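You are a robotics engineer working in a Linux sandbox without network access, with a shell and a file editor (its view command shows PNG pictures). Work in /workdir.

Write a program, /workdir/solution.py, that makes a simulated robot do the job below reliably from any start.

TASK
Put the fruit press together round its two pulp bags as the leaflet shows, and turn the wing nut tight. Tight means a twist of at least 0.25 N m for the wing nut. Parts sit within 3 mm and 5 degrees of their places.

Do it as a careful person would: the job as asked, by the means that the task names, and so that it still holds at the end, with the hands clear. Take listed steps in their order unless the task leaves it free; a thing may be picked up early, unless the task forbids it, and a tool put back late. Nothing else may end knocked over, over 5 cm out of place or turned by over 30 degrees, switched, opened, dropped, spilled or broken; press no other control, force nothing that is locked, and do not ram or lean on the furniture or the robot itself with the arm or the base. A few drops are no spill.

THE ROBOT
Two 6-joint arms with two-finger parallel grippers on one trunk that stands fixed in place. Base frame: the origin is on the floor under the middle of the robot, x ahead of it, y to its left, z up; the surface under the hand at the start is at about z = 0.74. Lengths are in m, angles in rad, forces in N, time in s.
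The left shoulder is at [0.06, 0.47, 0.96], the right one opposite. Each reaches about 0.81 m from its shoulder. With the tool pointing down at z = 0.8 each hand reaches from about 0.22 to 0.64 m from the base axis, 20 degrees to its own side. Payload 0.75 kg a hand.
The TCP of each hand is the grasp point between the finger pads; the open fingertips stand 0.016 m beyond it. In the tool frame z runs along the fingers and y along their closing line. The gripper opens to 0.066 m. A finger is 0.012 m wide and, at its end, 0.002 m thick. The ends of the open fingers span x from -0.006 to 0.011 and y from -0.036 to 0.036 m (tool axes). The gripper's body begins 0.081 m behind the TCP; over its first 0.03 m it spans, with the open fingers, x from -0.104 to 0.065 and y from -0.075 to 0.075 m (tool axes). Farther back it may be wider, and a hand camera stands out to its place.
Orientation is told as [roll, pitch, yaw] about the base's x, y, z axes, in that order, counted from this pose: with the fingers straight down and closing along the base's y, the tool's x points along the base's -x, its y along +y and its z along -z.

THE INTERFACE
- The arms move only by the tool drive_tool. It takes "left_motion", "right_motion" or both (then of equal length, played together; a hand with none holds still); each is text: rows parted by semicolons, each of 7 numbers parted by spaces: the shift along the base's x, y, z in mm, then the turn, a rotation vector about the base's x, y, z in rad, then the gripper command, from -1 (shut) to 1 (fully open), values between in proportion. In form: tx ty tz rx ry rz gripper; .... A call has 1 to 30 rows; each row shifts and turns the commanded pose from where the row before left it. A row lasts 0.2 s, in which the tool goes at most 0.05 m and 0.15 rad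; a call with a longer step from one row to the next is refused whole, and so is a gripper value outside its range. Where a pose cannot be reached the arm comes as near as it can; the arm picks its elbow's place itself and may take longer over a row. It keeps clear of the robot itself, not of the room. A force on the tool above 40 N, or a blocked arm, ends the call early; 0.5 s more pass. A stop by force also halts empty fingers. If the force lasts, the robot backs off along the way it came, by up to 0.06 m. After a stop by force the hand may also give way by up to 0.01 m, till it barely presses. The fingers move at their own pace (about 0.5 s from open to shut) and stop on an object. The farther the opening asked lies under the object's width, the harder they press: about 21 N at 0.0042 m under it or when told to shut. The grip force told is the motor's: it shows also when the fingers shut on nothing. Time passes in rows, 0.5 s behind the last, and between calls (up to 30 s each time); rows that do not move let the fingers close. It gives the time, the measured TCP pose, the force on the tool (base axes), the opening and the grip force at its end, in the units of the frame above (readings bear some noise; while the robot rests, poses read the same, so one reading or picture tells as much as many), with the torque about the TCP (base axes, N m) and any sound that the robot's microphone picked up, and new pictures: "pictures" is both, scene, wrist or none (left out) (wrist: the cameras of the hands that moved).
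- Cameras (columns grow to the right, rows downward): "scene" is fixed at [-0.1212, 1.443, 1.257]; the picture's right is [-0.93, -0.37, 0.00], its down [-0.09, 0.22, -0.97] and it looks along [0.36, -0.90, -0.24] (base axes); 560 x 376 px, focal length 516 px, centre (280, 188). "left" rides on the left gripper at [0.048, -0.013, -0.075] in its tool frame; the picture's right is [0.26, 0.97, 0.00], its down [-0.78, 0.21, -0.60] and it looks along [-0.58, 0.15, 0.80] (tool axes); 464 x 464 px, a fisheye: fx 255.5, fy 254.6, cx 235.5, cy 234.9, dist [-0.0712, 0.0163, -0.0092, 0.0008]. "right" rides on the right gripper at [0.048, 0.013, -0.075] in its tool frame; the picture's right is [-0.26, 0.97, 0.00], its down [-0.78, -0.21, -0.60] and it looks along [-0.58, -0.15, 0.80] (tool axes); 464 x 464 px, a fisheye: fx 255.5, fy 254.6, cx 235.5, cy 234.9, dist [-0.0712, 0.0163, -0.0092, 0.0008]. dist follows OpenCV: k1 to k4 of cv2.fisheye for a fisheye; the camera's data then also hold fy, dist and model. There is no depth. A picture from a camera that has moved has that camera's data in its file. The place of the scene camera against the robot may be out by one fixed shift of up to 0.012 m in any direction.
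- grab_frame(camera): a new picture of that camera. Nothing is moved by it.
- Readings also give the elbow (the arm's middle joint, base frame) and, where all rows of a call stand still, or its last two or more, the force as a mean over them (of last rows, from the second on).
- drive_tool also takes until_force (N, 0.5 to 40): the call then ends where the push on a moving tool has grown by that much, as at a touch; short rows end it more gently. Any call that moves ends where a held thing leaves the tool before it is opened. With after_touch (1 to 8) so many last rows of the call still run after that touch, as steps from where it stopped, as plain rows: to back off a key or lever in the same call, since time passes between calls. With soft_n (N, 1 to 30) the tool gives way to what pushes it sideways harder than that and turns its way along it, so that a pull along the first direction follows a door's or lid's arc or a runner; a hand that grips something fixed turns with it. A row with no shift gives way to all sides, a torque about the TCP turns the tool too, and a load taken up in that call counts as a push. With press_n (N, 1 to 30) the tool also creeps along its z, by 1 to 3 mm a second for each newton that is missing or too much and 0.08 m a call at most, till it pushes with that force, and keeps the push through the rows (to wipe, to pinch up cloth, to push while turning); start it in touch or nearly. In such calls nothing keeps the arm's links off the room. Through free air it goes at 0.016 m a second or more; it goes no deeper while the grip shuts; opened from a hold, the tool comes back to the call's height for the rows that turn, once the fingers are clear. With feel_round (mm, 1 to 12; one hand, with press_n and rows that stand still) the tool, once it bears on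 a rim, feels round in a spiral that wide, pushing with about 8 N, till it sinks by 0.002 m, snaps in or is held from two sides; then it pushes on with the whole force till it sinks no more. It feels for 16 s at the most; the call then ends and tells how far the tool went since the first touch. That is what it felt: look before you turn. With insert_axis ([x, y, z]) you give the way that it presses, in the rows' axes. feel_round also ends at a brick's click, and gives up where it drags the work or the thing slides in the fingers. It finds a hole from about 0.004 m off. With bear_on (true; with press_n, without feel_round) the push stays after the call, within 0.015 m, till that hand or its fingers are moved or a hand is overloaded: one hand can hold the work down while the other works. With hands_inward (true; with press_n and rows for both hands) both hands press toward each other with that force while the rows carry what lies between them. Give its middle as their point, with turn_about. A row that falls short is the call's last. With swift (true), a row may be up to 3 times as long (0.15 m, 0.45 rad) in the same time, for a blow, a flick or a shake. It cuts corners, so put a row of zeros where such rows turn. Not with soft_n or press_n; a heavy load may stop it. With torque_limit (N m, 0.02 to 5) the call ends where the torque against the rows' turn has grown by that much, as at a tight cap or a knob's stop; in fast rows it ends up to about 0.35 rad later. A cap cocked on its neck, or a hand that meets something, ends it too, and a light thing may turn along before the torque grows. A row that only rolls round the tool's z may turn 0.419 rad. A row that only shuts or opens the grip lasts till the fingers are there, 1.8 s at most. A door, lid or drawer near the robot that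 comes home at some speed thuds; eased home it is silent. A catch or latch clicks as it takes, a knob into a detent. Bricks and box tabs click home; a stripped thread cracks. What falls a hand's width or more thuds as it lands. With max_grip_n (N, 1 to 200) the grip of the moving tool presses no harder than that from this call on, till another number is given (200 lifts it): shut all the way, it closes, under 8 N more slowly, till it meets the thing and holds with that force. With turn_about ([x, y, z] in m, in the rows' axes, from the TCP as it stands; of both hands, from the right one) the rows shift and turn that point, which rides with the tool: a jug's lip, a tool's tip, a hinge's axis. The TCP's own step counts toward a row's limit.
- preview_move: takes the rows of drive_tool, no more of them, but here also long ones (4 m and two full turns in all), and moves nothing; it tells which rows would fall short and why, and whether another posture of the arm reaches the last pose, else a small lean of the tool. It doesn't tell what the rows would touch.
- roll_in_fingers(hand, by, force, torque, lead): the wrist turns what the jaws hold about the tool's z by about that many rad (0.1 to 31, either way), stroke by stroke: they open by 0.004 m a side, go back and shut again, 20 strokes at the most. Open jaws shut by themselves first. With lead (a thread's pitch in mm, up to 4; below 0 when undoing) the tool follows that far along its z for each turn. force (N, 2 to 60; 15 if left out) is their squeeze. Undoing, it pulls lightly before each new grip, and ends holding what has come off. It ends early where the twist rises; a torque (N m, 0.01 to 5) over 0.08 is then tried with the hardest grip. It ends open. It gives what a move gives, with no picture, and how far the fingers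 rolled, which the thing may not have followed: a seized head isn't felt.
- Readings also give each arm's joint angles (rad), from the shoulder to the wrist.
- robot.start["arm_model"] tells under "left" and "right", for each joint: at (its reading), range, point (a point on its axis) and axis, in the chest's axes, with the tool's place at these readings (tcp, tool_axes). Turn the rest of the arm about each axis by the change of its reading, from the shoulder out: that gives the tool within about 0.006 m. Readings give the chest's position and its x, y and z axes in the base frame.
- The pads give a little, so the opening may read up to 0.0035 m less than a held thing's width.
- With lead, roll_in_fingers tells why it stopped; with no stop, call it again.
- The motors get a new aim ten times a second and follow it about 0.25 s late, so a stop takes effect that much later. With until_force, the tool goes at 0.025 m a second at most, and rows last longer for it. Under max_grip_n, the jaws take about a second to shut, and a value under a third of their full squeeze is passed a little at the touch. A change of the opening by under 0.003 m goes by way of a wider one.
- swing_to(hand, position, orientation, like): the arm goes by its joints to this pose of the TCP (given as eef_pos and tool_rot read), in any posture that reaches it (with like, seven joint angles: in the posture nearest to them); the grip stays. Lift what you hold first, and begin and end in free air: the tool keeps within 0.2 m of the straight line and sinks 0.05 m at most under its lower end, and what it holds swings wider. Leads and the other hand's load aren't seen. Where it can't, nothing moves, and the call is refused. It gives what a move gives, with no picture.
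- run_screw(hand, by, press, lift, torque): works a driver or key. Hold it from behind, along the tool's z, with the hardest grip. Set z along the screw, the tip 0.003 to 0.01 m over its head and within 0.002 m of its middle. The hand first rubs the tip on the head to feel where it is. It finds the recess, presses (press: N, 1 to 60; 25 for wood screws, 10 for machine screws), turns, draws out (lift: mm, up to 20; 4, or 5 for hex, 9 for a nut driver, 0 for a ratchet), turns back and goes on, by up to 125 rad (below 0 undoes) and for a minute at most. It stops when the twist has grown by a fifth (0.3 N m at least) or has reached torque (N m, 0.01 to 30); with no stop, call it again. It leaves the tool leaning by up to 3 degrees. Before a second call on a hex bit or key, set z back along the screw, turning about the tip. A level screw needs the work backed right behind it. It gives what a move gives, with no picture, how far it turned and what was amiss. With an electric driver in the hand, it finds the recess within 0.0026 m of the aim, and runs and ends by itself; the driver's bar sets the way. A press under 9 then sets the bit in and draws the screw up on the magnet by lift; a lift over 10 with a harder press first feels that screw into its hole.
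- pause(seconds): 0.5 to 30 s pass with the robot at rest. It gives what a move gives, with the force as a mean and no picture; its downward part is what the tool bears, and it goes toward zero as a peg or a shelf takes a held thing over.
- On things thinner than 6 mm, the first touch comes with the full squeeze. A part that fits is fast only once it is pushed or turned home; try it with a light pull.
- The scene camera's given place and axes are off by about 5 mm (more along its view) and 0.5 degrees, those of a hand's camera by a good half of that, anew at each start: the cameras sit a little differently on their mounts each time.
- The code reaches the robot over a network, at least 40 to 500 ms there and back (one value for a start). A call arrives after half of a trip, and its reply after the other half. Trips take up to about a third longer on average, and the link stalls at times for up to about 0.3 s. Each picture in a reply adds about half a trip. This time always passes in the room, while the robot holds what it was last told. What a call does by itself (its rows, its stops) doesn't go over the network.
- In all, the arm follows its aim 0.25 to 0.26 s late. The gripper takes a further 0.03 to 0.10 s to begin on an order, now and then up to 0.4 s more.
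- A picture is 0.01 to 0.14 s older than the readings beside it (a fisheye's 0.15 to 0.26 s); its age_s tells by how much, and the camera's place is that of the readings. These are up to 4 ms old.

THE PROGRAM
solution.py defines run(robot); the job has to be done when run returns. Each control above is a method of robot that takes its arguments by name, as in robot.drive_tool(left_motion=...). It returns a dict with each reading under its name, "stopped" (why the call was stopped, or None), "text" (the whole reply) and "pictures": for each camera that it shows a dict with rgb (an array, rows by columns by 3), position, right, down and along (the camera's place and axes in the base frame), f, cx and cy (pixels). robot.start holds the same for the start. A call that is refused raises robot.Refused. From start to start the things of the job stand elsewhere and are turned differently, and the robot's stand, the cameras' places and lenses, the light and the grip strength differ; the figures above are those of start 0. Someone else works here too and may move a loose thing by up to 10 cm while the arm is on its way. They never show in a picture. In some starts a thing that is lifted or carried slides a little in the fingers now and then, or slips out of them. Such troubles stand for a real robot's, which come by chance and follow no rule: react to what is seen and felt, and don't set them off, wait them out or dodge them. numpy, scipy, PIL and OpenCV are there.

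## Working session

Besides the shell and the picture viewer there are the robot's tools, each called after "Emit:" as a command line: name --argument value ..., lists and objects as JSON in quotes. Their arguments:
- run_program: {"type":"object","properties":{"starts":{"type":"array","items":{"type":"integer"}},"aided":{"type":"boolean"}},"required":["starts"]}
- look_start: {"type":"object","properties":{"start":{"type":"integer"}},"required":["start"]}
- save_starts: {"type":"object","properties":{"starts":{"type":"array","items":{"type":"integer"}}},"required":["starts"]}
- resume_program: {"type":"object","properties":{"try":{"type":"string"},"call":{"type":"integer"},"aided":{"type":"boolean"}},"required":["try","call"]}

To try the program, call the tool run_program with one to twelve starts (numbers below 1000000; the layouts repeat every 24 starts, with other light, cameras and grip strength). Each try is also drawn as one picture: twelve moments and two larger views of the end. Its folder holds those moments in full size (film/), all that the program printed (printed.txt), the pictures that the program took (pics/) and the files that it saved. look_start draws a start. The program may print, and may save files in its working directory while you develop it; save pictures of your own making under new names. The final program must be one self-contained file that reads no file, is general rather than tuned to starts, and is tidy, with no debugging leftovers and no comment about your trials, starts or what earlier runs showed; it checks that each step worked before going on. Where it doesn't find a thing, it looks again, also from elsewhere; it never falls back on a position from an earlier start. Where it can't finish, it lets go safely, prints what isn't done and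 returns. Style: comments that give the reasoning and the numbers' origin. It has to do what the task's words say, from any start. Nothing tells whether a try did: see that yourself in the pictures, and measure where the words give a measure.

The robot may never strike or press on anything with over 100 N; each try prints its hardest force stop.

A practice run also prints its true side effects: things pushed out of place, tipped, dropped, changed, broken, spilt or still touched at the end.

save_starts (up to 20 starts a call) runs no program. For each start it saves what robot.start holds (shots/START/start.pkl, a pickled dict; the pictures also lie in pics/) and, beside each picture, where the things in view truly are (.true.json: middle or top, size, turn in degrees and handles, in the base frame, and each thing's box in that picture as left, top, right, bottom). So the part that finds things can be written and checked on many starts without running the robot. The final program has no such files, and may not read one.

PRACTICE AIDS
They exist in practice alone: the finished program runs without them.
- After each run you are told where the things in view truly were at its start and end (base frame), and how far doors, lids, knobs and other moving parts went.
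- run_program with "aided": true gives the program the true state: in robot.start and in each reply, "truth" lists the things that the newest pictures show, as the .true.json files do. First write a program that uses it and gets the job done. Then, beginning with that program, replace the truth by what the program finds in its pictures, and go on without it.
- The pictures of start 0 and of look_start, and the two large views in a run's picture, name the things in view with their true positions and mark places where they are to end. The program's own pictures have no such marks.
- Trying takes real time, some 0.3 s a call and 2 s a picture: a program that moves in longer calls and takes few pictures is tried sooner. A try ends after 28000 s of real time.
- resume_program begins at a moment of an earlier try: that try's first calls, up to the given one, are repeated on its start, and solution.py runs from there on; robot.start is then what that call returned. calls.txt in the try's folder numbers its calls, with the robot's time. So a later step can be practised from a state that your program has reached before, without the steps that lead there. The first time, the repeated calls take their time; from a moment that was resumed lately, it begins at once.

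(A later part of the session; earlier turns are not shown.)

```bash
cd /workdir; cat src/25_hand.py src/27_colours.py src/30_shapes.py
```

```text
# ---------------------------------------------------------------- the hand
# Cuts through a finger, measured in pictures (m, tool axes): z, the finger's extent along x, and
# its inner and outer face along y, counted from the inside of its tip.
FINGER = np.array([[0.016, -0.002, 0.009, 0.000, 0.003],
                   [0.000, -0.007, 0.012, 0.001, 0.009],
                   [-0.036, -0.022, 0.021, 0.004, 0.025],
                   [-0.048, -0.027, 0.031, 0.005, 0.027],
                   [-0.081, -0.023, 0.025, 0.005, 0.031]])
PAD = np.array([0.003, 0, 0.008])  # the middle of where the fingers bear on what they hold


def finger_cut(z):
    return [np.interp(-z, -FINGER[:, 0], column) for column in FINGER.T[1:]]


def hand_balls():
    """Balls that fill the shut hand: their middles, how these move with the opening, their radii."""
    balls = []
    for z in (0.0143, 0.009, 0.002, -0.007, -0.018, -0.032, -0.048, -0.066):
        back, front, inner, outer = finger_cut(z)
        radius = (outer - inner) / 2
        balls += [(x, side * (inner + radius), z, side / 2, radius)
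                  for x in np.linspace(back + 0.8 * radius, front - 0.8 * radius, 3) for side in (1, -1)]
    balls += [(x, y, -0.093, 0, 0.018) for x in (-0.015, 0.015) for y in np.linspace(-0.064, 0.064, 7)]  # the rail
    for y in (-0.011, 0.011):  # the fisheye, and the second camera on its bracket
        balls += [(0.049, y, -0.086, 0, 0.02), (-0.095, y, -0.118, 0, 0.026), (-0.058, y, -0.128, 0, 0.024)]
    balls = np.array(balls + [(0, 0, z, 0, 0.045) for z in (-0.13, -0.17)])
    return balls[:, :3], np.outer(balls[:, 3], [0, 1, 0]), balls[:, 4]


BALLS, BALL_TRAVEL, BALL_RADII = hand_balls()


def arm_balls(arm, q, opening):
    """Balls that fill the hand and the forearm, for each of the postures q."""
    tool, centres, _ = arm.links(q)
    hand = apply(tool, BALLS + np.multiply.outer(opening, BALL_TRAVEL))
    forearm = np.linspace(centres[..., 3, :], centres[..., 2, :], 6, axis=-2)
    return np.concatenate([hand, forearm], -2), np.r_[BALL_RADII, [0.05] * 6]


def leaning(bearing, lean, roll=0.0):
    """The tool's axes with the fingers leaning from straight down toward the bearing.
    Unrolled, they close level, and the fisheye is on their lower side if the lean is positive."""
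    return rz(bearing) @ ry(-np.asarray(lean)) @ DOWN @ rz(roll)


# ---------------------------------------------------------------- colours
# A colour is told as log(red / green), log(green / blue) and log(red), less the same for the table
# in that camera, which takes out the light and the camera's cast. Each material lies along a line
# from lit to shaded. The ends, and the scatter round the line, were measured in pictures.
UNSEEN, UNKNOWN, GLARE, PINE, WALNUT, OAK, CHERRY, RED, PINK, BRASS, WHITE = range(11)
COLOURS = ((PINE, (-0.04, -0.01, 0.05), (0.04, 0.04, -0.4), 0.025),  # the table
           (WALNUT, (0.11, 0.02, -0.3), (0.17, 0.10, -0.8), 0.028),  # the boards
           (OAK, (0.16, 0.21, -0.1), (0.33, 0.38, -0.9), 0.04),  # the staves
           (CHERRY, (0.14, -0.11, -0.25), (0.36, 0.12, -1.1), 0.028),  # the plate
           (RED, (0.24, -0.20, -0.3), (0.70, -0.19, -0.7), 0.03),  # the pan and the nut, glossy
           (RED, (0.60, -0.08, -0.9), (1.50, -0.20, -1.4), 0.09),
           (PINK, (0.31, -0.29, -0.25), (0.56, -0.30, -1.2), 0.035),  # the bags
           (PINK, (0.45, -0.24, -0.9), (0.50, -0.14, -1.3), 0.04),
           (BRASS, (-0.08, 0.25, 0.1), (0.20, 0.90, -0.4), 0.08),  # the washer
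           (WHITE, (-0.14, -0.23, 0.0), (-0.02, -0.09, -0.6), 0.03))  # steel and paper


def tints(rgb):
    red, green, blue = np.moveaxis(np.log(rgb + np.float32(6)), -1, 0)
    return np.stack([red - green, green - blue, red], -1)


def materials(tint):
    """The likeliest material for each tint."""
    best, labels = np.full(tint.shape[:-1], np.inf), np.full(tint.shape[:-1], UNKNOWN, np.uint8)
    for label, lit, shaded, scatter in COLOURS:
        scale = np.float32([scatter, scatter, 0.22])
        off, line = (tint - np.float32(lit)) / scale, np.float32(np.subtract(shaded, lit)) / scale
        off -= np.clip(off @ line / (line @ line), 0, 1)[..., None] * line
        far = np.einsum("...i,...i", off, off)
        cost = np.where(far < 14, far + 4 * math.log(scatter), np.inf)
        labels[cost < best] = label
        best = np.minimum(best, cost)
    return labels


# ---------------------------------------------------------------- the parts' shapes
class Solids:
    """A union of solids, each the overlap of a box and a tube round that box's z axis."""

    def __init__(self, items=()):
        self.items = list(items)  # (pose, low corner, high corner, inner radius, outer radius)
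        if self.items:
            frames, self.low, self.high, self.inner, self.outer = (np.array(v, float) for v in zip(*self.items))
            self.into = inv(frames)

    def __add__(self, other):
        return Solids(self.items + other.items)

    def at(self, T):
        return Solids((T @ frame, *rest) for frame, *rest in self.items)

    def distance(self, points):
        """From each point to the nearest solid; below 0 inside."""
        local = apply(self.into, points)
        radius = np.hypot(local[..., 0], local[..., 1])
        x, y, z = np.moveaxis(np.maximum(self.low[:, None] - local, local - self.high[:, None]), -1, 0)
        bore = np.where(self.inner > 0, self.inner, -1)[:, None]
        flat = np.maximum(self.corner(x, y), np.maximum(radius - self.outer[:, None], bore - radius))
        return self.corner(flat, z).min(0)

    @staticmethod
    def corner(a, b):
        return np.where((a > 0) & (b > 0), np.hypot(a, b), np.maximum(a, b))

    def corners(self, margin):
        """For each solid, 24 points whose convex hull takes it in with the margin."""
        reach = np.minimum(self.outer + margin, 1)[:, None, None] * heading(np.arange(12) * np.pi / 6 + 0.2)
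        points = np.concatenate([reach - UP, reach + UP], 1).clip(self.low[:, None] - margin, self.high[:, None] + margin)
        return apply(inv(self.into), points)

    def hide(self, eye, points, skin=0.0003):
        """Which points are hidden from the eye; those within skin of a surface lie on it."""
        if not self.items:
            return np.zeros(len(points), bool)
        start = apply(self.into, eye)[:, None]
        ray = apply(self.into, points) - start + 1e-12
        a, b = (self.low[:, None] + skin - start) / ray, (self.high[:, None] - skin - start) / ray
        enter, leave = np.minimum(a, b).max(-1).clip(0, None), np.maximum(a, b).min(-1).clip(None, 1)
        start, ray = start[..., :2], ray[..., :2]
        nearest = np.clip(-(start * ray).sum(-1) / (ray * ray).sum(-1), enter, leave)
        near, first, last = (norm(start + t[..., None] * ray, axis=-1) for t in (nearest, enter, leave))
        return ((enter < leave) & (near < self.outer[:, None] - skin)
                & (np.maximum(first, last) > self.inner[:, None] + skin)).any(0)


def block(low, high, frame=np.eye(4)):
    return Solids([(frame, low, high, -1, 9)])


def tube(inner, outer, bottom, top, low=(-9, -9)):
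    return Solids([(np.eye(4), (*low, bottom), (9, 9, top), inner or -1, outer)])


class Grip(NamedTuple):
    T: np.ndarray  # the tool's pose in the part's axes
    width: float
    opening: float
    cost: float


class Shape:
    """What a kind of part looks like, what room it takes, and how it can be held."""

    def __init__(self, name, material=UNKNOWN, turns=1, reversible_about=None):
        """It looks the same turns times in one turn about z, and upside down about the given height."""
        self.name, self.material = name, material
        self.alike = pose(R=rz(2 * np.pi * np.arange(turns) / turns))
        if reversible_about:
            self.alike = np.vstack([self.alike, self.alike @ pose(2 * reversible_about * UP, rx(np.pi))])
        self.nearly_alike = [np.eye(4)]  # turns that are told apart by small features only
        self.edges = np.zeros((0, 3, 3))  # a point, the edge's direction, the way to its brighter side
        self.barrels = []  # round sides, whose outline depends on the eye: radius and heights
        self.solids = Solids()
        self.grips = []

    def add(self, points, along, brighter=(0, 0, 0)):
        self.edges = np.concatenate([self.edges, np.stack(np.broadcast_arrays(points, along, brighter), 1)])

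    def line(self, a, b, count, frame=np.eye(4), brighter=(0, 0, 0)):
        a, b = apply(frame, [a, b])
        self.add(a + np.outer(np.arange(count) + 0.5, b - a) / count, unit(b - a), frame[:3, :3] @ brighter)

    def arc(self, radius, z, count, half=np.pi, brighter=0):
        out = heading(half * ((2 * np.arange(count) + 1) / count - 1))
        self.add(radius * out + z * UP, np.cross(UP, out), brighter * out)

    def barrel(self, radius, bottom, top, count):
        self.barrels += [(radius, bottom + (top - bottom) * (i + 0.5) / count) for i in range(count)]

    def ring(self, inner, outer, bottom, top, count, sides):
        self.solids += tube(inner, outer, bottom, top)
        self.arc(outer, bottom, count)
        self.arc(outer, top, count)
        self.barrel(outer, bottom, top, sides)

    def box(self, low, high, counts, frame=np.eye(4)):
        self.solids += block(low, high, frame)
        for corner in itertools.product(*zip(low, high)):
            for axis in range(3):
                if corner[axis] == low[axis]:
                    self.line(corner, np.where(np.arange(3) == axis, high, corner), counts[axis], frame)

    def pinch(self, point, turn, width, leans, cost=0.0, gap=0.006):
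        """Adds grips that close along y, turned about z, and open by gap a side. The pads lie at
        the point or, where the fingertips would have no room, a little short of it."""
        for lean, short in itertools.product(np.radians(leans), (0, 0.003, 0.006)):
            R = leaning(turn, lean)
            # With the fisheye on top, the fingers hide what hangs from them.
            price = cost + 100 * short + 0.8 * (lean - 0.15) ** 2 + max(0, -lean)
            self.grips.append(Grip(pose(point - R @ (PAD + short * UP), R), width,
                                   min(width + 2 * gap, FULL_OPENING), price))

    def done(self, bulk=None, coloured=(0, 1)):
        """bulk is a simpler body to keep clear of; coloured, the heights between which the part shows
        its material. Grips that run into the part itself are dropped."""
        self.bulk = bulk or self.solids
        points = self.edges[:, 0]
        self.middle = (points.min(0) + points.max(0)) / 2
        self.reach = norm(points - self.middle, axis=1).max()
        self.skin = points[::1 + len(points) // 80]
        # Points just inside the edges show the part's colour from wherever it is seen.
        inner = RANDOM.choice(points, 4000) + RANDOM.normal(0, 0.002, (4000, 3))
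        inner = inner[(coloured[0] < inner[:, 2]) & (inner[:, 2] < coloured[1])]
        depth = -self.solids.distance(inner)
        self.body = inner[depth > 0.4 * depth.max()][:48]
        outer = RANDOM.choice(self.body, 1000) + RANDOM.normal(0, 0.02, (1000, 3))
        self.halo = outer[(self.solids.distance(outer) > 0.012) & (outer[:, 2] > 0)][:16]
        self.grips = [grip for grip in self.grips if min(
            self.solids.distance(apply(grip.T, BALLS + grip.opening * BALL_TRAVEL)) - BALL_RADII) > 0.0003]
        return self

    def outline(self, eye):
        """The edges as seen from the eye (in the shape's own axes), hidden ones too."""
        if not self.barrels:
            return self.edges
        radius, z = np.tile(np.array(self.barrels).T, 2)
        aside = np.arccos(np.minimum(1, radius / norm(eye[:2]))) * np.repeat([1, -1], len(self.barrels))
        points = radius[:, None] * heading(math.atan2(eye[1], eye[0]) + aside) + np.outer(z, UP)
        return np.concatenate([self.edges, np.stack(np.broadcast_arrays(points, UP, 0 * UP), 1)])


# The sizes (m) were measured in close pictures. Each part's origin is in the middle of its base.
FLOOR, SOCKET_TOP, RIM_TOP, SPINDLE_TOP = 0.0428, 0.0643, 0.0607, 0.2  # the pan, above the table
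PAN_RADIUS, SOCKET_RADIUS = 0.105, 0.0633
FEET = 0.083 * heading(np.radians([60, 180, 300]))  # each is 0.026 across
SPOUT = np.array([[x, 0, 0.044] for x in (0.114, 0.119, 0.124, 0.128)])


def pan_shape():
    """x points at the spout."""
    s = Shape("pan", RED)
    s.solids = tube(0, 0.105, 0.0396, FLOOR) + tube(0.1015, 0.105, FLOOR, RIM_TOP) + tube(0, 0.007, 0, 0.199)
    s.arc(0.105, RIM_TOP, 96)
    s.arc(0.1015, RIM_TOP, 96, brighter=1)
    s.arc(0.1056, 0.0396, 96)
    s.arc(0.0991, FLOOR, 96, brighter=-1)
    s.arc(0.007, FLOOR, 12)
    s.arc(0.0058, SPINDLE_TOP, 24)
    s.barrel(0.007, FLOOR, 0.196, 30)
    for k in range(8):
        frame = pose(R=rz(k * np.pi / 4))
        for near, far, side in ((0.0552, 0.0586, -1), (0.0682, 0.0714, 1)):
            s.solids += block((near, -0.0238, FLOOR), (far, 0.0238, SOCKET_TOP), frame)
            s.solids += block((0.0552, side * 0.0221 - 0.0017, FLOOR), (0.0714, side * 0.0221 + 0.0017, SOCKET_TOP),
                              frame)
            s.line((0.0586, side * 0.0205, SOCKET_TOP), (0.0682, side * 0.0205, SOCKET_TOP), 3, frame, (0, side, 0))
            s.line((0.0586, side * 0.0238, SOCKET_TOP), (0.0714, side * 0.0238, SOCKET_TOP), 3, frame, (0, -side, 0))
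            s.line((0.0714, side * 0.0238, FLOOR), (0.0714, side * 0.0238, SOCKET_TOP), 5, frame)
        # The walls' tops catch the light, and their feet lie in shadow.
        for x, half, z, brighter in ((0.0552, 0.0238, SOCKET_TOP, 1), (0.0586, 0.0205, SOCKET_TOP, -1),
                                     (0.0682, 0.0205, SOCKET_TOP, 1), (0.0714, 0.0238, SOCKET_TOP, -1),
                                     (0.0552, 0.0238, FLOOR, -1), (0.0714, 0.0238, FLOOR, 1)):
            s.line((x, -half, z), (x, half, z), 8, frame, (brighter, 0, 0))
    return s.done(tube(0, 0.105, 0, FLOOR) + tube(0.1015, 0.105, 0, RIM_TOP) + tube(0.0552, 0.0755, 0, SOCKET_TOP)
                  + tube(0, 0.007, 0, SPINDLE_TOP) + block((0.1, -0.008, 0), (0.137, 0.008, 0.045)), (0, RIM_TOP))


def screen_shape():
    s = Shape("drain screen", WHITE, 24)
    s.solids = tube(0.0075, 0.0523, 0, 0.0023)
    s.arc(0.0523, 0.0023, 64)
    s.ring(0.0075, 0.011, 0.0023, 0.0217, 16, 4)
    s.arc(0.0075, 0.0217, 16, brighter=1)
    s.pinch((0, 0, 0.014), 0, 0.022, (0, 20, 30, 36, 42, 48, -50, -56), gap=0.005)
    return s.done()


def bag_shape():
    """Half a ring; x points from the flat face to the round one."""
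    s = Shape("pulp bag", PINK, reversible_about=0.04)
    flat, inner, outer, bottom, top = 0.0025, 0.0138, 0.0505, 0.002, 0.078  # its edges are rounded
    s.solids = tube(inner, outer, bottom, top, low=(flat, -9))
    s.barrel(outer, bottom, top, 14)
    for z in (bottom, top):
        s.arc(outer, z, 32, half=math.acos(flat / outer))
        s.arc(inner, z, 8, half=math.acos(flat / inner))
    for side in (1, -1):
        s.line((flat, side * outer, bottom), (flat, side * outer, top), 12)
        for z in (bottom, top):
            s.line((flat, side * inner, z), (flat, side * outer, z), 7)
        # Beside the notch the fingers clear the spindle; through the notch they hold more surely.
        s.pinch((0.0265, -side * 0.021, 0.07), side * np.pi / 2, 0.047, (20, 30, 40, 50), cost=0.2, gap=0.007)
        for angle in np.radians([-60, -30, 0, 30, 60]):
            s.pinch(0.0325 * heading(angle) + 0.069 * UP, angle + side * np.pi / 2, 0.039, (0, 20, 35, 50),
                    cost=abs(angle) / 5, gap=0.005)
    return s.done()


def stave_shape():
    """x runs through its thickness."""
    s = Shape("stave", OAK, 2, reversible_about=0.055)
    s.box((-0.0044, -0.0198, 0), (0.0044, 0.0198, 0.11), (4, 8, 16))
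    for lean in (0, 12, 24, 36, 48, 58):
        s.pinch((0, -0.01 * math.sin(lean * DEG), 0.098), np.pi / 2, 0.009, [lean], gap=0.005)
    s.pinch((0, 0, 0.099), 0, 0.04, (0, 15, 30, 45, 58, 70), cost=0.6, gap=0.004)
    return s.done()


def hoop_shape():
    """An eight-sided skirt, flared at its foot, under a flange; the two lugs stand on the y axis."""
    s = Shape("basket hoop", WHITE, 2)
    s.nearly_alike = pose(R=rz(np.arange(4) * np.pi / 4))
    half, bulk = math.tan(np.pi / 8), tube(0.057, 0.078, 0, 0.021)
    for k in range(8):
        frame = pose(R=rz(k * np.pi / 4))
        s.solids += block((0.0685, -0.071 * half, 0), (0.071, 0.071 * half, 0.021), frame)
        s.solids += block((0.0573, -0.071 * half, 0.018), (0.071, 0.071 * half, 0.021), frame)
        for x, z in ((0.0724, 0), (0.071, 0.021), (0.0573, 0.021)):
            s.line((x, -x * half, z), (x, x * half, z), 8, frame)
    for side in (1, -1):
        lug = (0.0624, -0.0128, 0.021), (0.0674, 0.0128, 0.0403)
        s.box(*lug, (1, 6, 5), pose(R=rz(side * np.pi / 2)))
        bulk += block(*lug, pose(R=rz(side * np.pi / 2)))
        s.pinch((0, side * 0.065, 0.032), 0, 0.006, (0, 12, 24, 36, 45))
    return s.done(bulk, (0.018, 0.021))  # skirt and lugs mirror what is round them


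def plate_shape():
    s = Shape("pressing plate", CHERRY, 24)
    s.ring(0.0075, 0.0544, 0, 0.0135, 56, 2)
    s.ring(0.0075, 0.0197, 0.0135, 0.049, 28, 6)
    s.arc(0.0075, 0.049, 20, brighter=1)
    s.pinch((0, 0, 0.036), 0, 0.04, (0, 12, 24, 36, 45))
    return s.done()


def washer_shape():
    s = Shape("thrust washer", BRASS, 24, reversible_about=0.003)
    s.ring(0.0075, 0.0207, 0.0007, 0.0053, 36, 1)
    s.arc(0.0075, 0.0053, 16)
    for lean in (0, 12, 24, 36, 45):  # the lowest corner of the fingertips ends 0.5 mm over its base
        ahead, down = math.sin(lean * DEG), math.cos(lean * DEG)
        s.pinch((-0.004 * ahead, 0, 0.0005 + 0.008 * down + 0.0055 * ahead), 0, 0.042, [lean], cost=lean / 60)
    return s.done()


def nut_shape():
    """The wings lie along x."""
    s = Shape("wing nut", RED, 2)
    s.ring(0.0075, 0.016, 0, 0.026, 28, 5)
    s.arc(0.0075, 0.026, 16)
    wing = (0.0155, 0.006), (0.04, 0.0135), (0.0445, 0.03), (0.041, 0.036), (0.028, 0.0355), (0.0155, 0.0256)
    for turn in (0, np.pi):
        s.solids += block((0.016, -0.004, 0.0015), (0.045, 0.004, 0.022), pose(R=rz(turn) @ ry(-17 * DEG)))
        for y, (a, b, count) in itertools.product((0.004, -0.004), zip(wing, wing[1:], (6, 5, 2, 3, 4))):
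            s.line((a[0], y, a[1]), (b[0], y, b[1]), count, pose(R=rz(turn)))
    s.pinch((0, 0, 0.014), 0, 0.032, (0, 15, 30, 42))
    return s.done()


def fingers_shape():
    """The outline of the open fingers as their own fisheye sees it, in the tool's axes."""
    s = Shape("fingers")
    for side in (1, -1):
        s.line((-0.0014, side * 0.0331, 0.015), (-0.0171, side * 0.0374, -0.029), 20, brighter=(0, -side, 0))
        s.line((0.0086, side * 0.0365, 0.015), (0.0169, side * 0.0527, -0.025), 20, brighter=(1, 0, 0))
        s.line((-0.001, side * 0.0331, 0.0157), (0.007, side * 0.0331, 0.0157), 8, brighter=(0, 0, 1))
    return s


PAN, SCREEN, BAG, STAVE = pan_shape(), screen_shape(), bag_shape(), stave_shape()
HOOP, PLATE, WASHER, NUT = hoop_shape(), plate_shape(), washer_shape(), nut_shape()
FINGERS = fingers_shape()
```

```bash
cd /workdir; cat src/40_vision.py src/50_room.py
```

```text
# ---------------------------------------------------------------- pictures
class View:
    """A picture from a hand's fisheye, with the readings that it was taken at."""

    def __init__(self, arm, picture):
        self.arm, self.read, self.opening = arm, arm.read, arm.opening
        self.image = cv2.GaussianBlur(np.ascontiguousarray(picture["rgb"]), (0, 0), 0.6)
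        self.focal = np.float32([picture["f"], picture["fy"]])
        self.centre = np.float32([picture["cx"], picture["cy"]])
        self.bend = np.float32([*picture["dist"][::-1], 1])
        self.open = self.open_pixels()

    @property
    def camera(self):
        """Worked out anew each time, because the calibration keeps improving."""
        return self.arm.fk(self.read + self.arm.offset) @ self.arm.mount

    def pixels(self, points):
        """Where points, given in the camera's axes, show in the picture."""
        radius = np.hypot(points[..., 0], points[..., 1]) + 1e-12
        angle = np.minimum(np.arctan2(radius, points[..., 2]), 1.5)
        scale = angle * np.polyval(self.bend, angle * angle) / radius
        return points[..., :2] * scale[..., None] * self.focal + self.centre

    def sample(self, image, pixels):
        """The image's values at the pixels (any array of them); 0 outside the picture."""
        flat = pixels.reshape(-1, 2).astype(np.float32)
        padded = np.resize(flat, (len(flat) // 1000 + 1, 1000, 2))  # remap takes no very long rows
        values = cv2.remap(image, padded, None, cv2.INTER_LINEAR).reshape(-1, *image.shape[2:])
        return values[:len(flat)].reshape(pixels.shape[:-1] + image.shape[2:]).astype(np.float32)

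    def shows(self, pixels):
        return self.sample(self.open, pixels) > 254

    def labels(self):
        labels = materials(tints(self.image) - self.arm.table_tint)
        labels[(self.image.max(2) > 250) & (labels != BRASS)] = GLARE
        labels[self.open == 0] = UNSEEN
        return labels

    def project(self, points):
        into = inv(self.camera).astype(np.float32)
        return self.pixels(points.astype(np.float32) @ into[:3, :3].T + into[:3, 3])

    def labels_at(self, points):
        column, row = np.moveaxis(self.project(points) + 0.5, -1, 0).astype(np.int32)
        return self.labels[row.clip(0, self.labels.shape[0] - 1), column.clip(0, self.labels.shape[1] - 1)]

    def open_pixels(self):
        """255 where the picture shows the room, and not the fingers, the rail or the lens's rim."""
        mask = np.zeros(self.image.shape[:2], np.uint8)
        cv2.circle(mask, tuple(self.centre.astype(int).tolist()), int(1.02 * self.focal[0]), 255, -1)
        mask[:3], mask[-50:], mask[:, :3], mask[:, -3:] = 0, 0, 0, 0
        z = np.linspace(FINGER[0, 0], FINGER[-1, 0], 25)
        back, front, inner, outer = finger_cut(z)
        for side in (1, -1):
            cuts = np.stack([np.stack([x, side * (self.opening / 2 + y), z], -1)
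                             for x in np.linspace(back, front, 4) for y in (inner, outer)], 1)
            pixels = self.pixels(apply(inv(self.arm.mount), cuts)).astype(np.int32)
            for piece in np.concatenate([pixels[1:], pixels[:-1]], 1):
                cv2.fillConvexPoly(mask, cv2.convexHull(piece), 0)
        return cv2.erode(mask, np.ones((5, 5)))

    def steps(self, pixels, normals, polarity, span):
        """The changes of colour met along each normal within span pixels: where, and how strong."""
        along = np.arange(-span - 1, span + 1.1, 0.5)
        line = pixels[:, None] + along[:, None] * normals[:, None]
        aside = (normals[:, ::-1] * [1, -1])[:, None]
        colours = self.sample(self.image, np.stack([line - aside, line, line + aside])).mean(0)
        change = colours[:, 2:] - colours[:, :-2]
        slope = norm(change, axis=2) * (change.sum(2) * polarity[:, None] >= 0)
        before, peak, after = slope[:, :-2], slope[:, 1:-1], slope[:, 2:]
        where = along[2:-2] + 0.5 * np.clip(0.5 * (before - after) / (before - 2 * peak + after - 1e-6), -0.5, 0.5)
        contrast = peak / (colours[:, 2:-2].mean(2) + 30)
        return where, np.minimum(contrast, 0.4) * ((peak > before) & (peak >= after))


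class Sight:
    """A view with its camera's pose, and the solids that may hide a part, in the part's outer frame."""

    def __init__(self, view, camera, screens):
        self.view, self.eye, self.into, self.screens = view, camera[:3, 3], inv(camera), screens

    def pixels(self, points):
        return self.view.pixels(points @ self.into[:3, :3].T + self.into[:3, 3])

    def visible(self, shape, T):
        """Those edge points of the shape at T that the picture shows, in the shape's axes."""
        eye = apply(inv(T), self.eye)
        edges = shape.outline(eye)
        edges = edges[self.view.shows(self.pixels(apply(T, edges[:, 0])))]
        edges = edges[~shape.solids.hide(eye, edges[:, 0])]
        return edges[~self.screens.hide(self.eye, apply(T, edges[:, 0]), skin=-0.0005)]

    def measure(self, edges, T, span):
        """For each edge point: how it moves across its edge as T is nudged, and the steps found there."""
        points, along, brighter = (edges @ T[:3, :3].T).swapaxes(0, 1)
        pixels = self.pixels(points + T[:3, 3])
        slopes = (self.pixels(points + T[:3, 3] + 1e-5 * np.eye(3)[:, None]) - pixels) / 1e-5
        normals = unit(np.einsum("ni,ink->nk", along, slopes))[:, ::-1] * [1, -1]
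        across = np.einsum("ink,nk->ni", slopes, normals)
        polarity = np.sign((across * brighter).sum(1))
        return np.hstack([across, np.cross(points, across)]), *self.view.steps(pixels, normals, polarity, span)


class Fit:
    """The pose near a guess at which a shape's edges lie on those in the pictures.

    Each edge point is drawn to all steps of colour near it, the more the stronger and nearer they
    are, and 'near' narrows from round to round. score is the share of points that end on a step."""

    def __init__(self, shape, guess, doubt, sights, widths=(5, 3.5, 2.5, 1.5, 1, 0.8), start=None):
        T, prior = guess if start is None else start, np.linalg.inv(doubt)
        for turn, width in enumerate(widths):
            if turn % 2 == 0:
                shown = [sight.visible(shape, T) for sight in sights]
            self.count = sum(map(len, shown))
            self.T, self.information, self.score = T, np.zeros((6, 6)), 0.0
            if self.count < 12:
                return
            found = [sight.measure(edges, T, max(3, int(2.5 * width))) for sight, edges in zip(sights, shown)]
            J, where, strength = (np.concatenate(part) for part in zip(*found))
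            x, drift = np.zeros(6), gap(T, guess)
            for _ in range(6):
                off = where - (J @ x)[:, None]
                pull = strength ** 2 * np.exp(-0.5 * (off / width) ** 2)
                total = pull.sum(1)
                weight = total / (total + 0.003) / width ** 2
                self.information = J.T @ (J * weight[:, None])
                slope = J.T @ (weight * (pull * off).sum(1) / (total + 1e-12)) - prior @ (drift + x)
                x += np.linalg.solve(self.information + prior, slope)
            T = nudged(T, x)
        hits = np.minimum((strength * (np.abs(where - (J @ x)[:, None]) < 1)).max(1) / 0.08, 1)
        self.T, self.score = T, hits.mean()
        self.scores = [part.mean() if len(part) >= 12 else np.nan
                       for part in np.split(hits, np.cumsum([len(edges) for edges in shown[:-1]], dtype=int))]
        self.doubt = np.linalg.inv(self.information / 4 + prior)  # neighbouring points err alike


def find_mount(arm, picture):
    """Measures where the fisheye sits on the hand, by where the open fingers show in its picture."""
    view, doubt = View(arm, picture), spread([0.004] * 3, [0.006] * 3)
    view.open[:] = 255
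    fit = Fit(FINGERS, np.eye(4), doubt, [Sight(view, arm.mount, Solids())], widths=(14, 10, 7, 5, 3, 2, 1, 0.8))
    arm.mount_doubt = doubt
    if fit.score > 0.7:
        arm.mount = inv(fit.T) @ arm.mount
        arm.mount_doubt = carried(fit.doubt + spread([0.0003] * 3, [0] * 3), inv(arm.mount), np.zeros(3))


class Calibration:
    """Finds where the hands and their cameras truly are, from sightings of the pan.

    What the motors read differs from the truth by an offset at each joint, and each camera sits a
    little off its told place. The unknowns are these 12 numbers for each arm and the pan's pose."""

    # One sighting's own error: the encoders' steps, and edges that shading shifts a little.
    NOISE = spread([0.0004] * 3, 0.0025, 0.0025, 0.002)

    def __init__(self, arms, pan):
        self.arms, self.pan, self.x = arms, pan, np.zeros(24)
        self.first_mounts = [arm.mount for arm in arms]
        joints = spread(0.025, 0.005, 0.005, 0.05, 0.05, 0.05)
        self.doubt = block_diag(joints, arms[0].mount_doubt, joints, arms[1].mount_doubt,
                                spread(0.05, 0.05, 0.002, 0.002, 0.002, 0.3))
        self.pan_may_have_moved(0, 0)

    def pan_may_have_moved(self, shift, turn):
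        """What is known so far becomes the prior for the sightings to come."""
        self.doubt[24:, 24:] += spread(shift, shift, 0, 0, 0, turn)
        self.prior, self.sightings = (self.x.copy(), self.pan, np.linalg.inv(self.doubt)), []

    def slopes(self, arm, read, point):
        """How the pan, as this arm sees it, moves against the pan itself with each unknown."""
        tool, centres, axes = arm.links(read + arm.offset)
        camera = tool @ arm.mount
        centres, axes = np.vstack([centres, [camera[:3, 3]] * 3]), np.vstack([axes, camera[:3, :3].T])
        turns = np.hstack([np.cross(axes, point - centres), axes])
        J = np.zeros((30, 6))
        first = 12 * self.arms.index(arm)
        J[first:first + 12] = np.vstack([turns[:6], np.hstack([axes[6:], np.zeros((3, 3))]), turns[6:]])
        J[24:] = -np.eye(6)
        return J.T

    def expected_doubt(self, view):
        J = self.slopes(view.arm, view.read, self.pan[:3, 3])
        return J @ self.doubt @ J.T + self.NOISE

    def add(self, view, fit):
        information = fit.information / 4
        weight = information @ np.linalg.inv(np.eye(6) + self.NOISE @ information)
        self.sightings.append((view.arm, view.read, inv(view.camera) @ fit.T, weight))
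        x0, pan0, prior = self.prior
        for _ in range(3):
            H, slope = prior.copy(), prior @ np.r_[self.x - x0, gap(self.pan, pan0)]
            for arm, read, seen, weight in self.sightings:
                T = arm.fk(read + arm.offset) @ arm.mount @ seen
                J, miss = self.slopes(arm, read, T[:3, 3]), gap(T, self.pan)
                if seen is not self.sightings[-1][2]:  # an old sighting that disagrees counts for less
                    weight = weight / (1 + miss @ weight @ miss / 40)
                H += J.T @ weight @ J
                slope += J.T @ weight @ miss
            step = -np.linalg.solve(H, slope)
            self.x, self.pan, self.doubt = self.x + step[:24], nudged(self.pan, step[24:]), np.linalg.inv(H)
            for arm, mount, x in zip(self.arms, self.first_mounts, self.x.reshape(2, 12)):
                arm.plan = arm.plan + x[:6] - arm.offset
                arm.offset, arm.mount = x[:6], mount @ pose(x[6:9], rot(x[9:]))


# ---------------------------------------------------------------- the room, and ways through it
TABLE, BOARD, LEAFLET_TOP = 0.74, 0.75, 0.96  # the heights of the table, the boards on it, the leaflet
CELL, MAP_CORNER, MAP_SIZE = 0.005, np.array([0.1, -0.9]), (170, 360)


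class Thing:
    def __init__(self, shape, T, quality=0.0):
        self.shape, self.T = shape, T
        self.quality = quality  # how well the pictures bore that pose out
        self.seat = None  # its place in the press, once it is there

    @property
    def middle(self):
        return apply(self.T, self.shape.middle)


class Room:
    """What is known to stand where, and what the arms can do among it."""

    def __init__(self, arms):
        self.arms, self.things = arms, []
        self.unknown_top = LEAFLET_TOP  # how high things that have not been found yet may stand
        self.height = self.lowest = np.full(MAP_SIZE, TABLE)  # the ground's height: at most, at least
        self.table, self.board = np.ones(MAP_SIZE, bool), np.zeros(MAP_SIZE, bool)
        self.fixtures = block((-0.2, -0.65, 0), (0.18, 0.65, 0.835))  # the robot's own bench
        for arm in arms:
            self.fixtures += tube(0, 0.09, 0, 1.0).at(pose(arm.shoulder * [1, 1, 0]))

    @staticmethod
    def cells():
        return MAP_CORNER + CELL * grid(*map(np.arange, MAP_SIZE))

    @staticmethod
    def lookup(chart, points):
        index = np.clip(np.rint((points[..., :2] - MAP_CORNER) / CELL).astype(int), 0, np.array(MAP_SIZE) - 1)
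        return chart[index[..., 0], index[..., 1]]

    def distance(self, points, without=(), ground=True):
        """From each point to the nearest obstacle. The ground counts as 2 mm lower than it is,
        since it does no harm if the fingertips brush it."""
        flat = points.reshape(-1, 3)
        gaps = self.fixtures.distance(flat)
        if ground:
            gaps = np.minimum(gaps, flat[:, 2] - np.maximum(self.lookup(self.height, flat), self.unknown_top) + 0.002)
        for thing in self.things:
            if thing not in without:
                near = norm(flat - thing.middle, axis=1) < thing.shape.reach + 0.08
                if near.any():
                    gaps[near] = np.minimum(gaps[near], thing.shape.bulk.distance(apply(inv(thing.T), flat[near])))
        return gaps.reshape(points.shape[:-1])

    def clearance(self, arm, q, opening, without=(), load=None):
        """The room that is left round the arm, and its load, in each of the postures q."""
        balls, radii = arm_balls(arm, q, opening)
        if load:
            thing, held = load
            balls = np.concatenate([balls, apply(arm.fk(q) @ held, thing.shape.skin)], -2)
            radii, without = np.r_[radii, np.zeros(len(thing.shape.skin))], (*without, thing)
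        return (self.distance(balls, without) - radii).min(-1)

    def go(self, arm, q):
        """Takes the arm there through free air. One arm works at a time; the other waits aside."""
        for other in self.arms:
            if other is not arm and not other.parked:
                self.park(other)
        self.travel(arm, q)

    def park(self, arm):
        bearing = arm.sign * 60 * DEG
        self.travel(arm, arm.ik(pose(arm.shoulder + 0.3 * heading(bearing) + 0.14 * UP, leaning(bearing, 0))))
        arm.parked = True

    def travel(self, arm, goal):
        """The tool trails its command, so it stops at each corner, and takes short legs slowly."""
        if arm.aim_is_guess:
            arm.sync()
        way, arm.parked = self.route(arm, goal), False
        for number, q in enumerate(way, 1):
            pace = np.clip(3 * norm((q - arm.plan) * SWEEP), 0.3, 0.6 if arm.load else 0.9)
            arm.move([q], pace, rest=2 * (number == len(way)))

    def route(self, arm, goal):
        """Postures that lead to the goal, each straight in the joints. Ways round obstacles are sought
        among postures raised or shifted from the two ends, and a leg is checked only when wanted."""
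        ends, opening = np.array([arm.plan, goal]), max(arm.opening, arm.grip)
        tools = arm.fk(ends)
        room = np.minimum(self.clearance(arm, ends, opening, load=arm.load) - 0.001, 0.008)

        def roomy(q):  # more room is needed far from the ends, though not right above them
            off = arm.fk(q)[:, None, :3, 3] - tools[:, :3, 3]
            away = norm(off[..., :2], axis=-1) + np.maximum(0, off[..., 2] - 0.13) + np.maximum(0, -off[..., 2])
            return self.clearance(arm, q, opening, load=arm.load) >= np.minimum((room + 0.12 * away).min(1), 0.025)

        def free(a, b):
            q = np.linspace(a, b, 4 + int(norm((a - b) * SWEEP) / 0.01))
            return roomy(q[2::5]).all() and roomy(q).all()

        if free(*ends):
            return ends[1:]
        raised = np.array([[0, -up, up * fold, 0, up * (1 - fold) * level, 0] for up, fold, level in
                           grid((0.1, 0.25, 0.45, 0.7), (0, 0.5, 1), (0, 1))])
        aside = np.vstack([far * heading(np.arange(8) * np.pi / 4) + up * UP for far, up in ((0.05, 0.01), (0.06, 0.06))]
                          + [np.outer((0.03, 0.06, 0.09, 0.115, 0.16), UP)])
        nodes = np.vstack([*(ends[:, None] + raised), *arm.ik(shifted(tools[:, None], aside))])
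        nodes = nodes[arm.slack(nodes) > 0]
        nodes = np.vstack([ends, nodes[roomy(nodes)]]) if len(nodes) else ends
        length, checked = norm((nodes[:, None] - nodes) * SWEEP, axis=-1) + 0.05, set()
        length[0, 1] = length[1, 0] = 0  # which means no leg
        detour = np.zeros(len(nodes))
        for _ in range(600):
            before = dijkstra(length + (length > 0) * detour, indices=1, return_predecessors=True)[1]
            if before[0] < 0:
                break
            way = [0]
            while way[-1] != 1:
                way.append(before[way[-1]])
            for i, j in sorted({*zip(way, way[1:])} - checked, key=min):
                if not free(nodes[i], nodes[j]):
                    length[i, j] = length[j, i] = 0
                    detour[[i, j]] += 0.01 * (np.array([i, j]) > 1)  # a posture that often fails is tried later
                    break
                checked.add((i, j))
            else:
                return nodes[way[1:]]
        raise NoWay("no free way for the %s arm" % arm.side)

    def holds(self, arm, thing, T, rise, grips=None, release=False):
        """What it costs to hold the thing at T, coming down on it from rise above, with each of its
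        grips (columns) in each of its like attitudes (rows). Infinite where that cannot be done."""
        frames, widths, openings, costs = map(np.array, zip(*grips or thing.shape.grips))
        openings = widths + LET_GO if release else openings
        tools = T @ thing.shape.alike[:, None] @ frames
        q = arm.ik(tools)
        slack = np.minimum(arm.slack(q), arm.slack(arm.ik(shifted(tools, rise * UP))))
        reached = (slack > 0.03) & (tools[..., 2, 2] < -0.25)
        room = np.zeros(slack.shape)
        if reached.any():
            room[reached] = self.clearance(arm, q[reached], np.broadcast_to(openings, slack.shape)[reached], [thing])
        cost = costs + 3 * np.maximum(0, 0.3 - slack) + 150 * np.maximum(0, 0.005 - room)
        return np.where(room > 0.001, cost, np.inf)


LET_GO = 0.005  # how much wider than a part the fingers must open to be rid of it
SWEEP = np.array([0.6, 0.6, 0.45, 0.2, 0.3, 0.13])  # how far (m) each joint moves the hand, a radian
```

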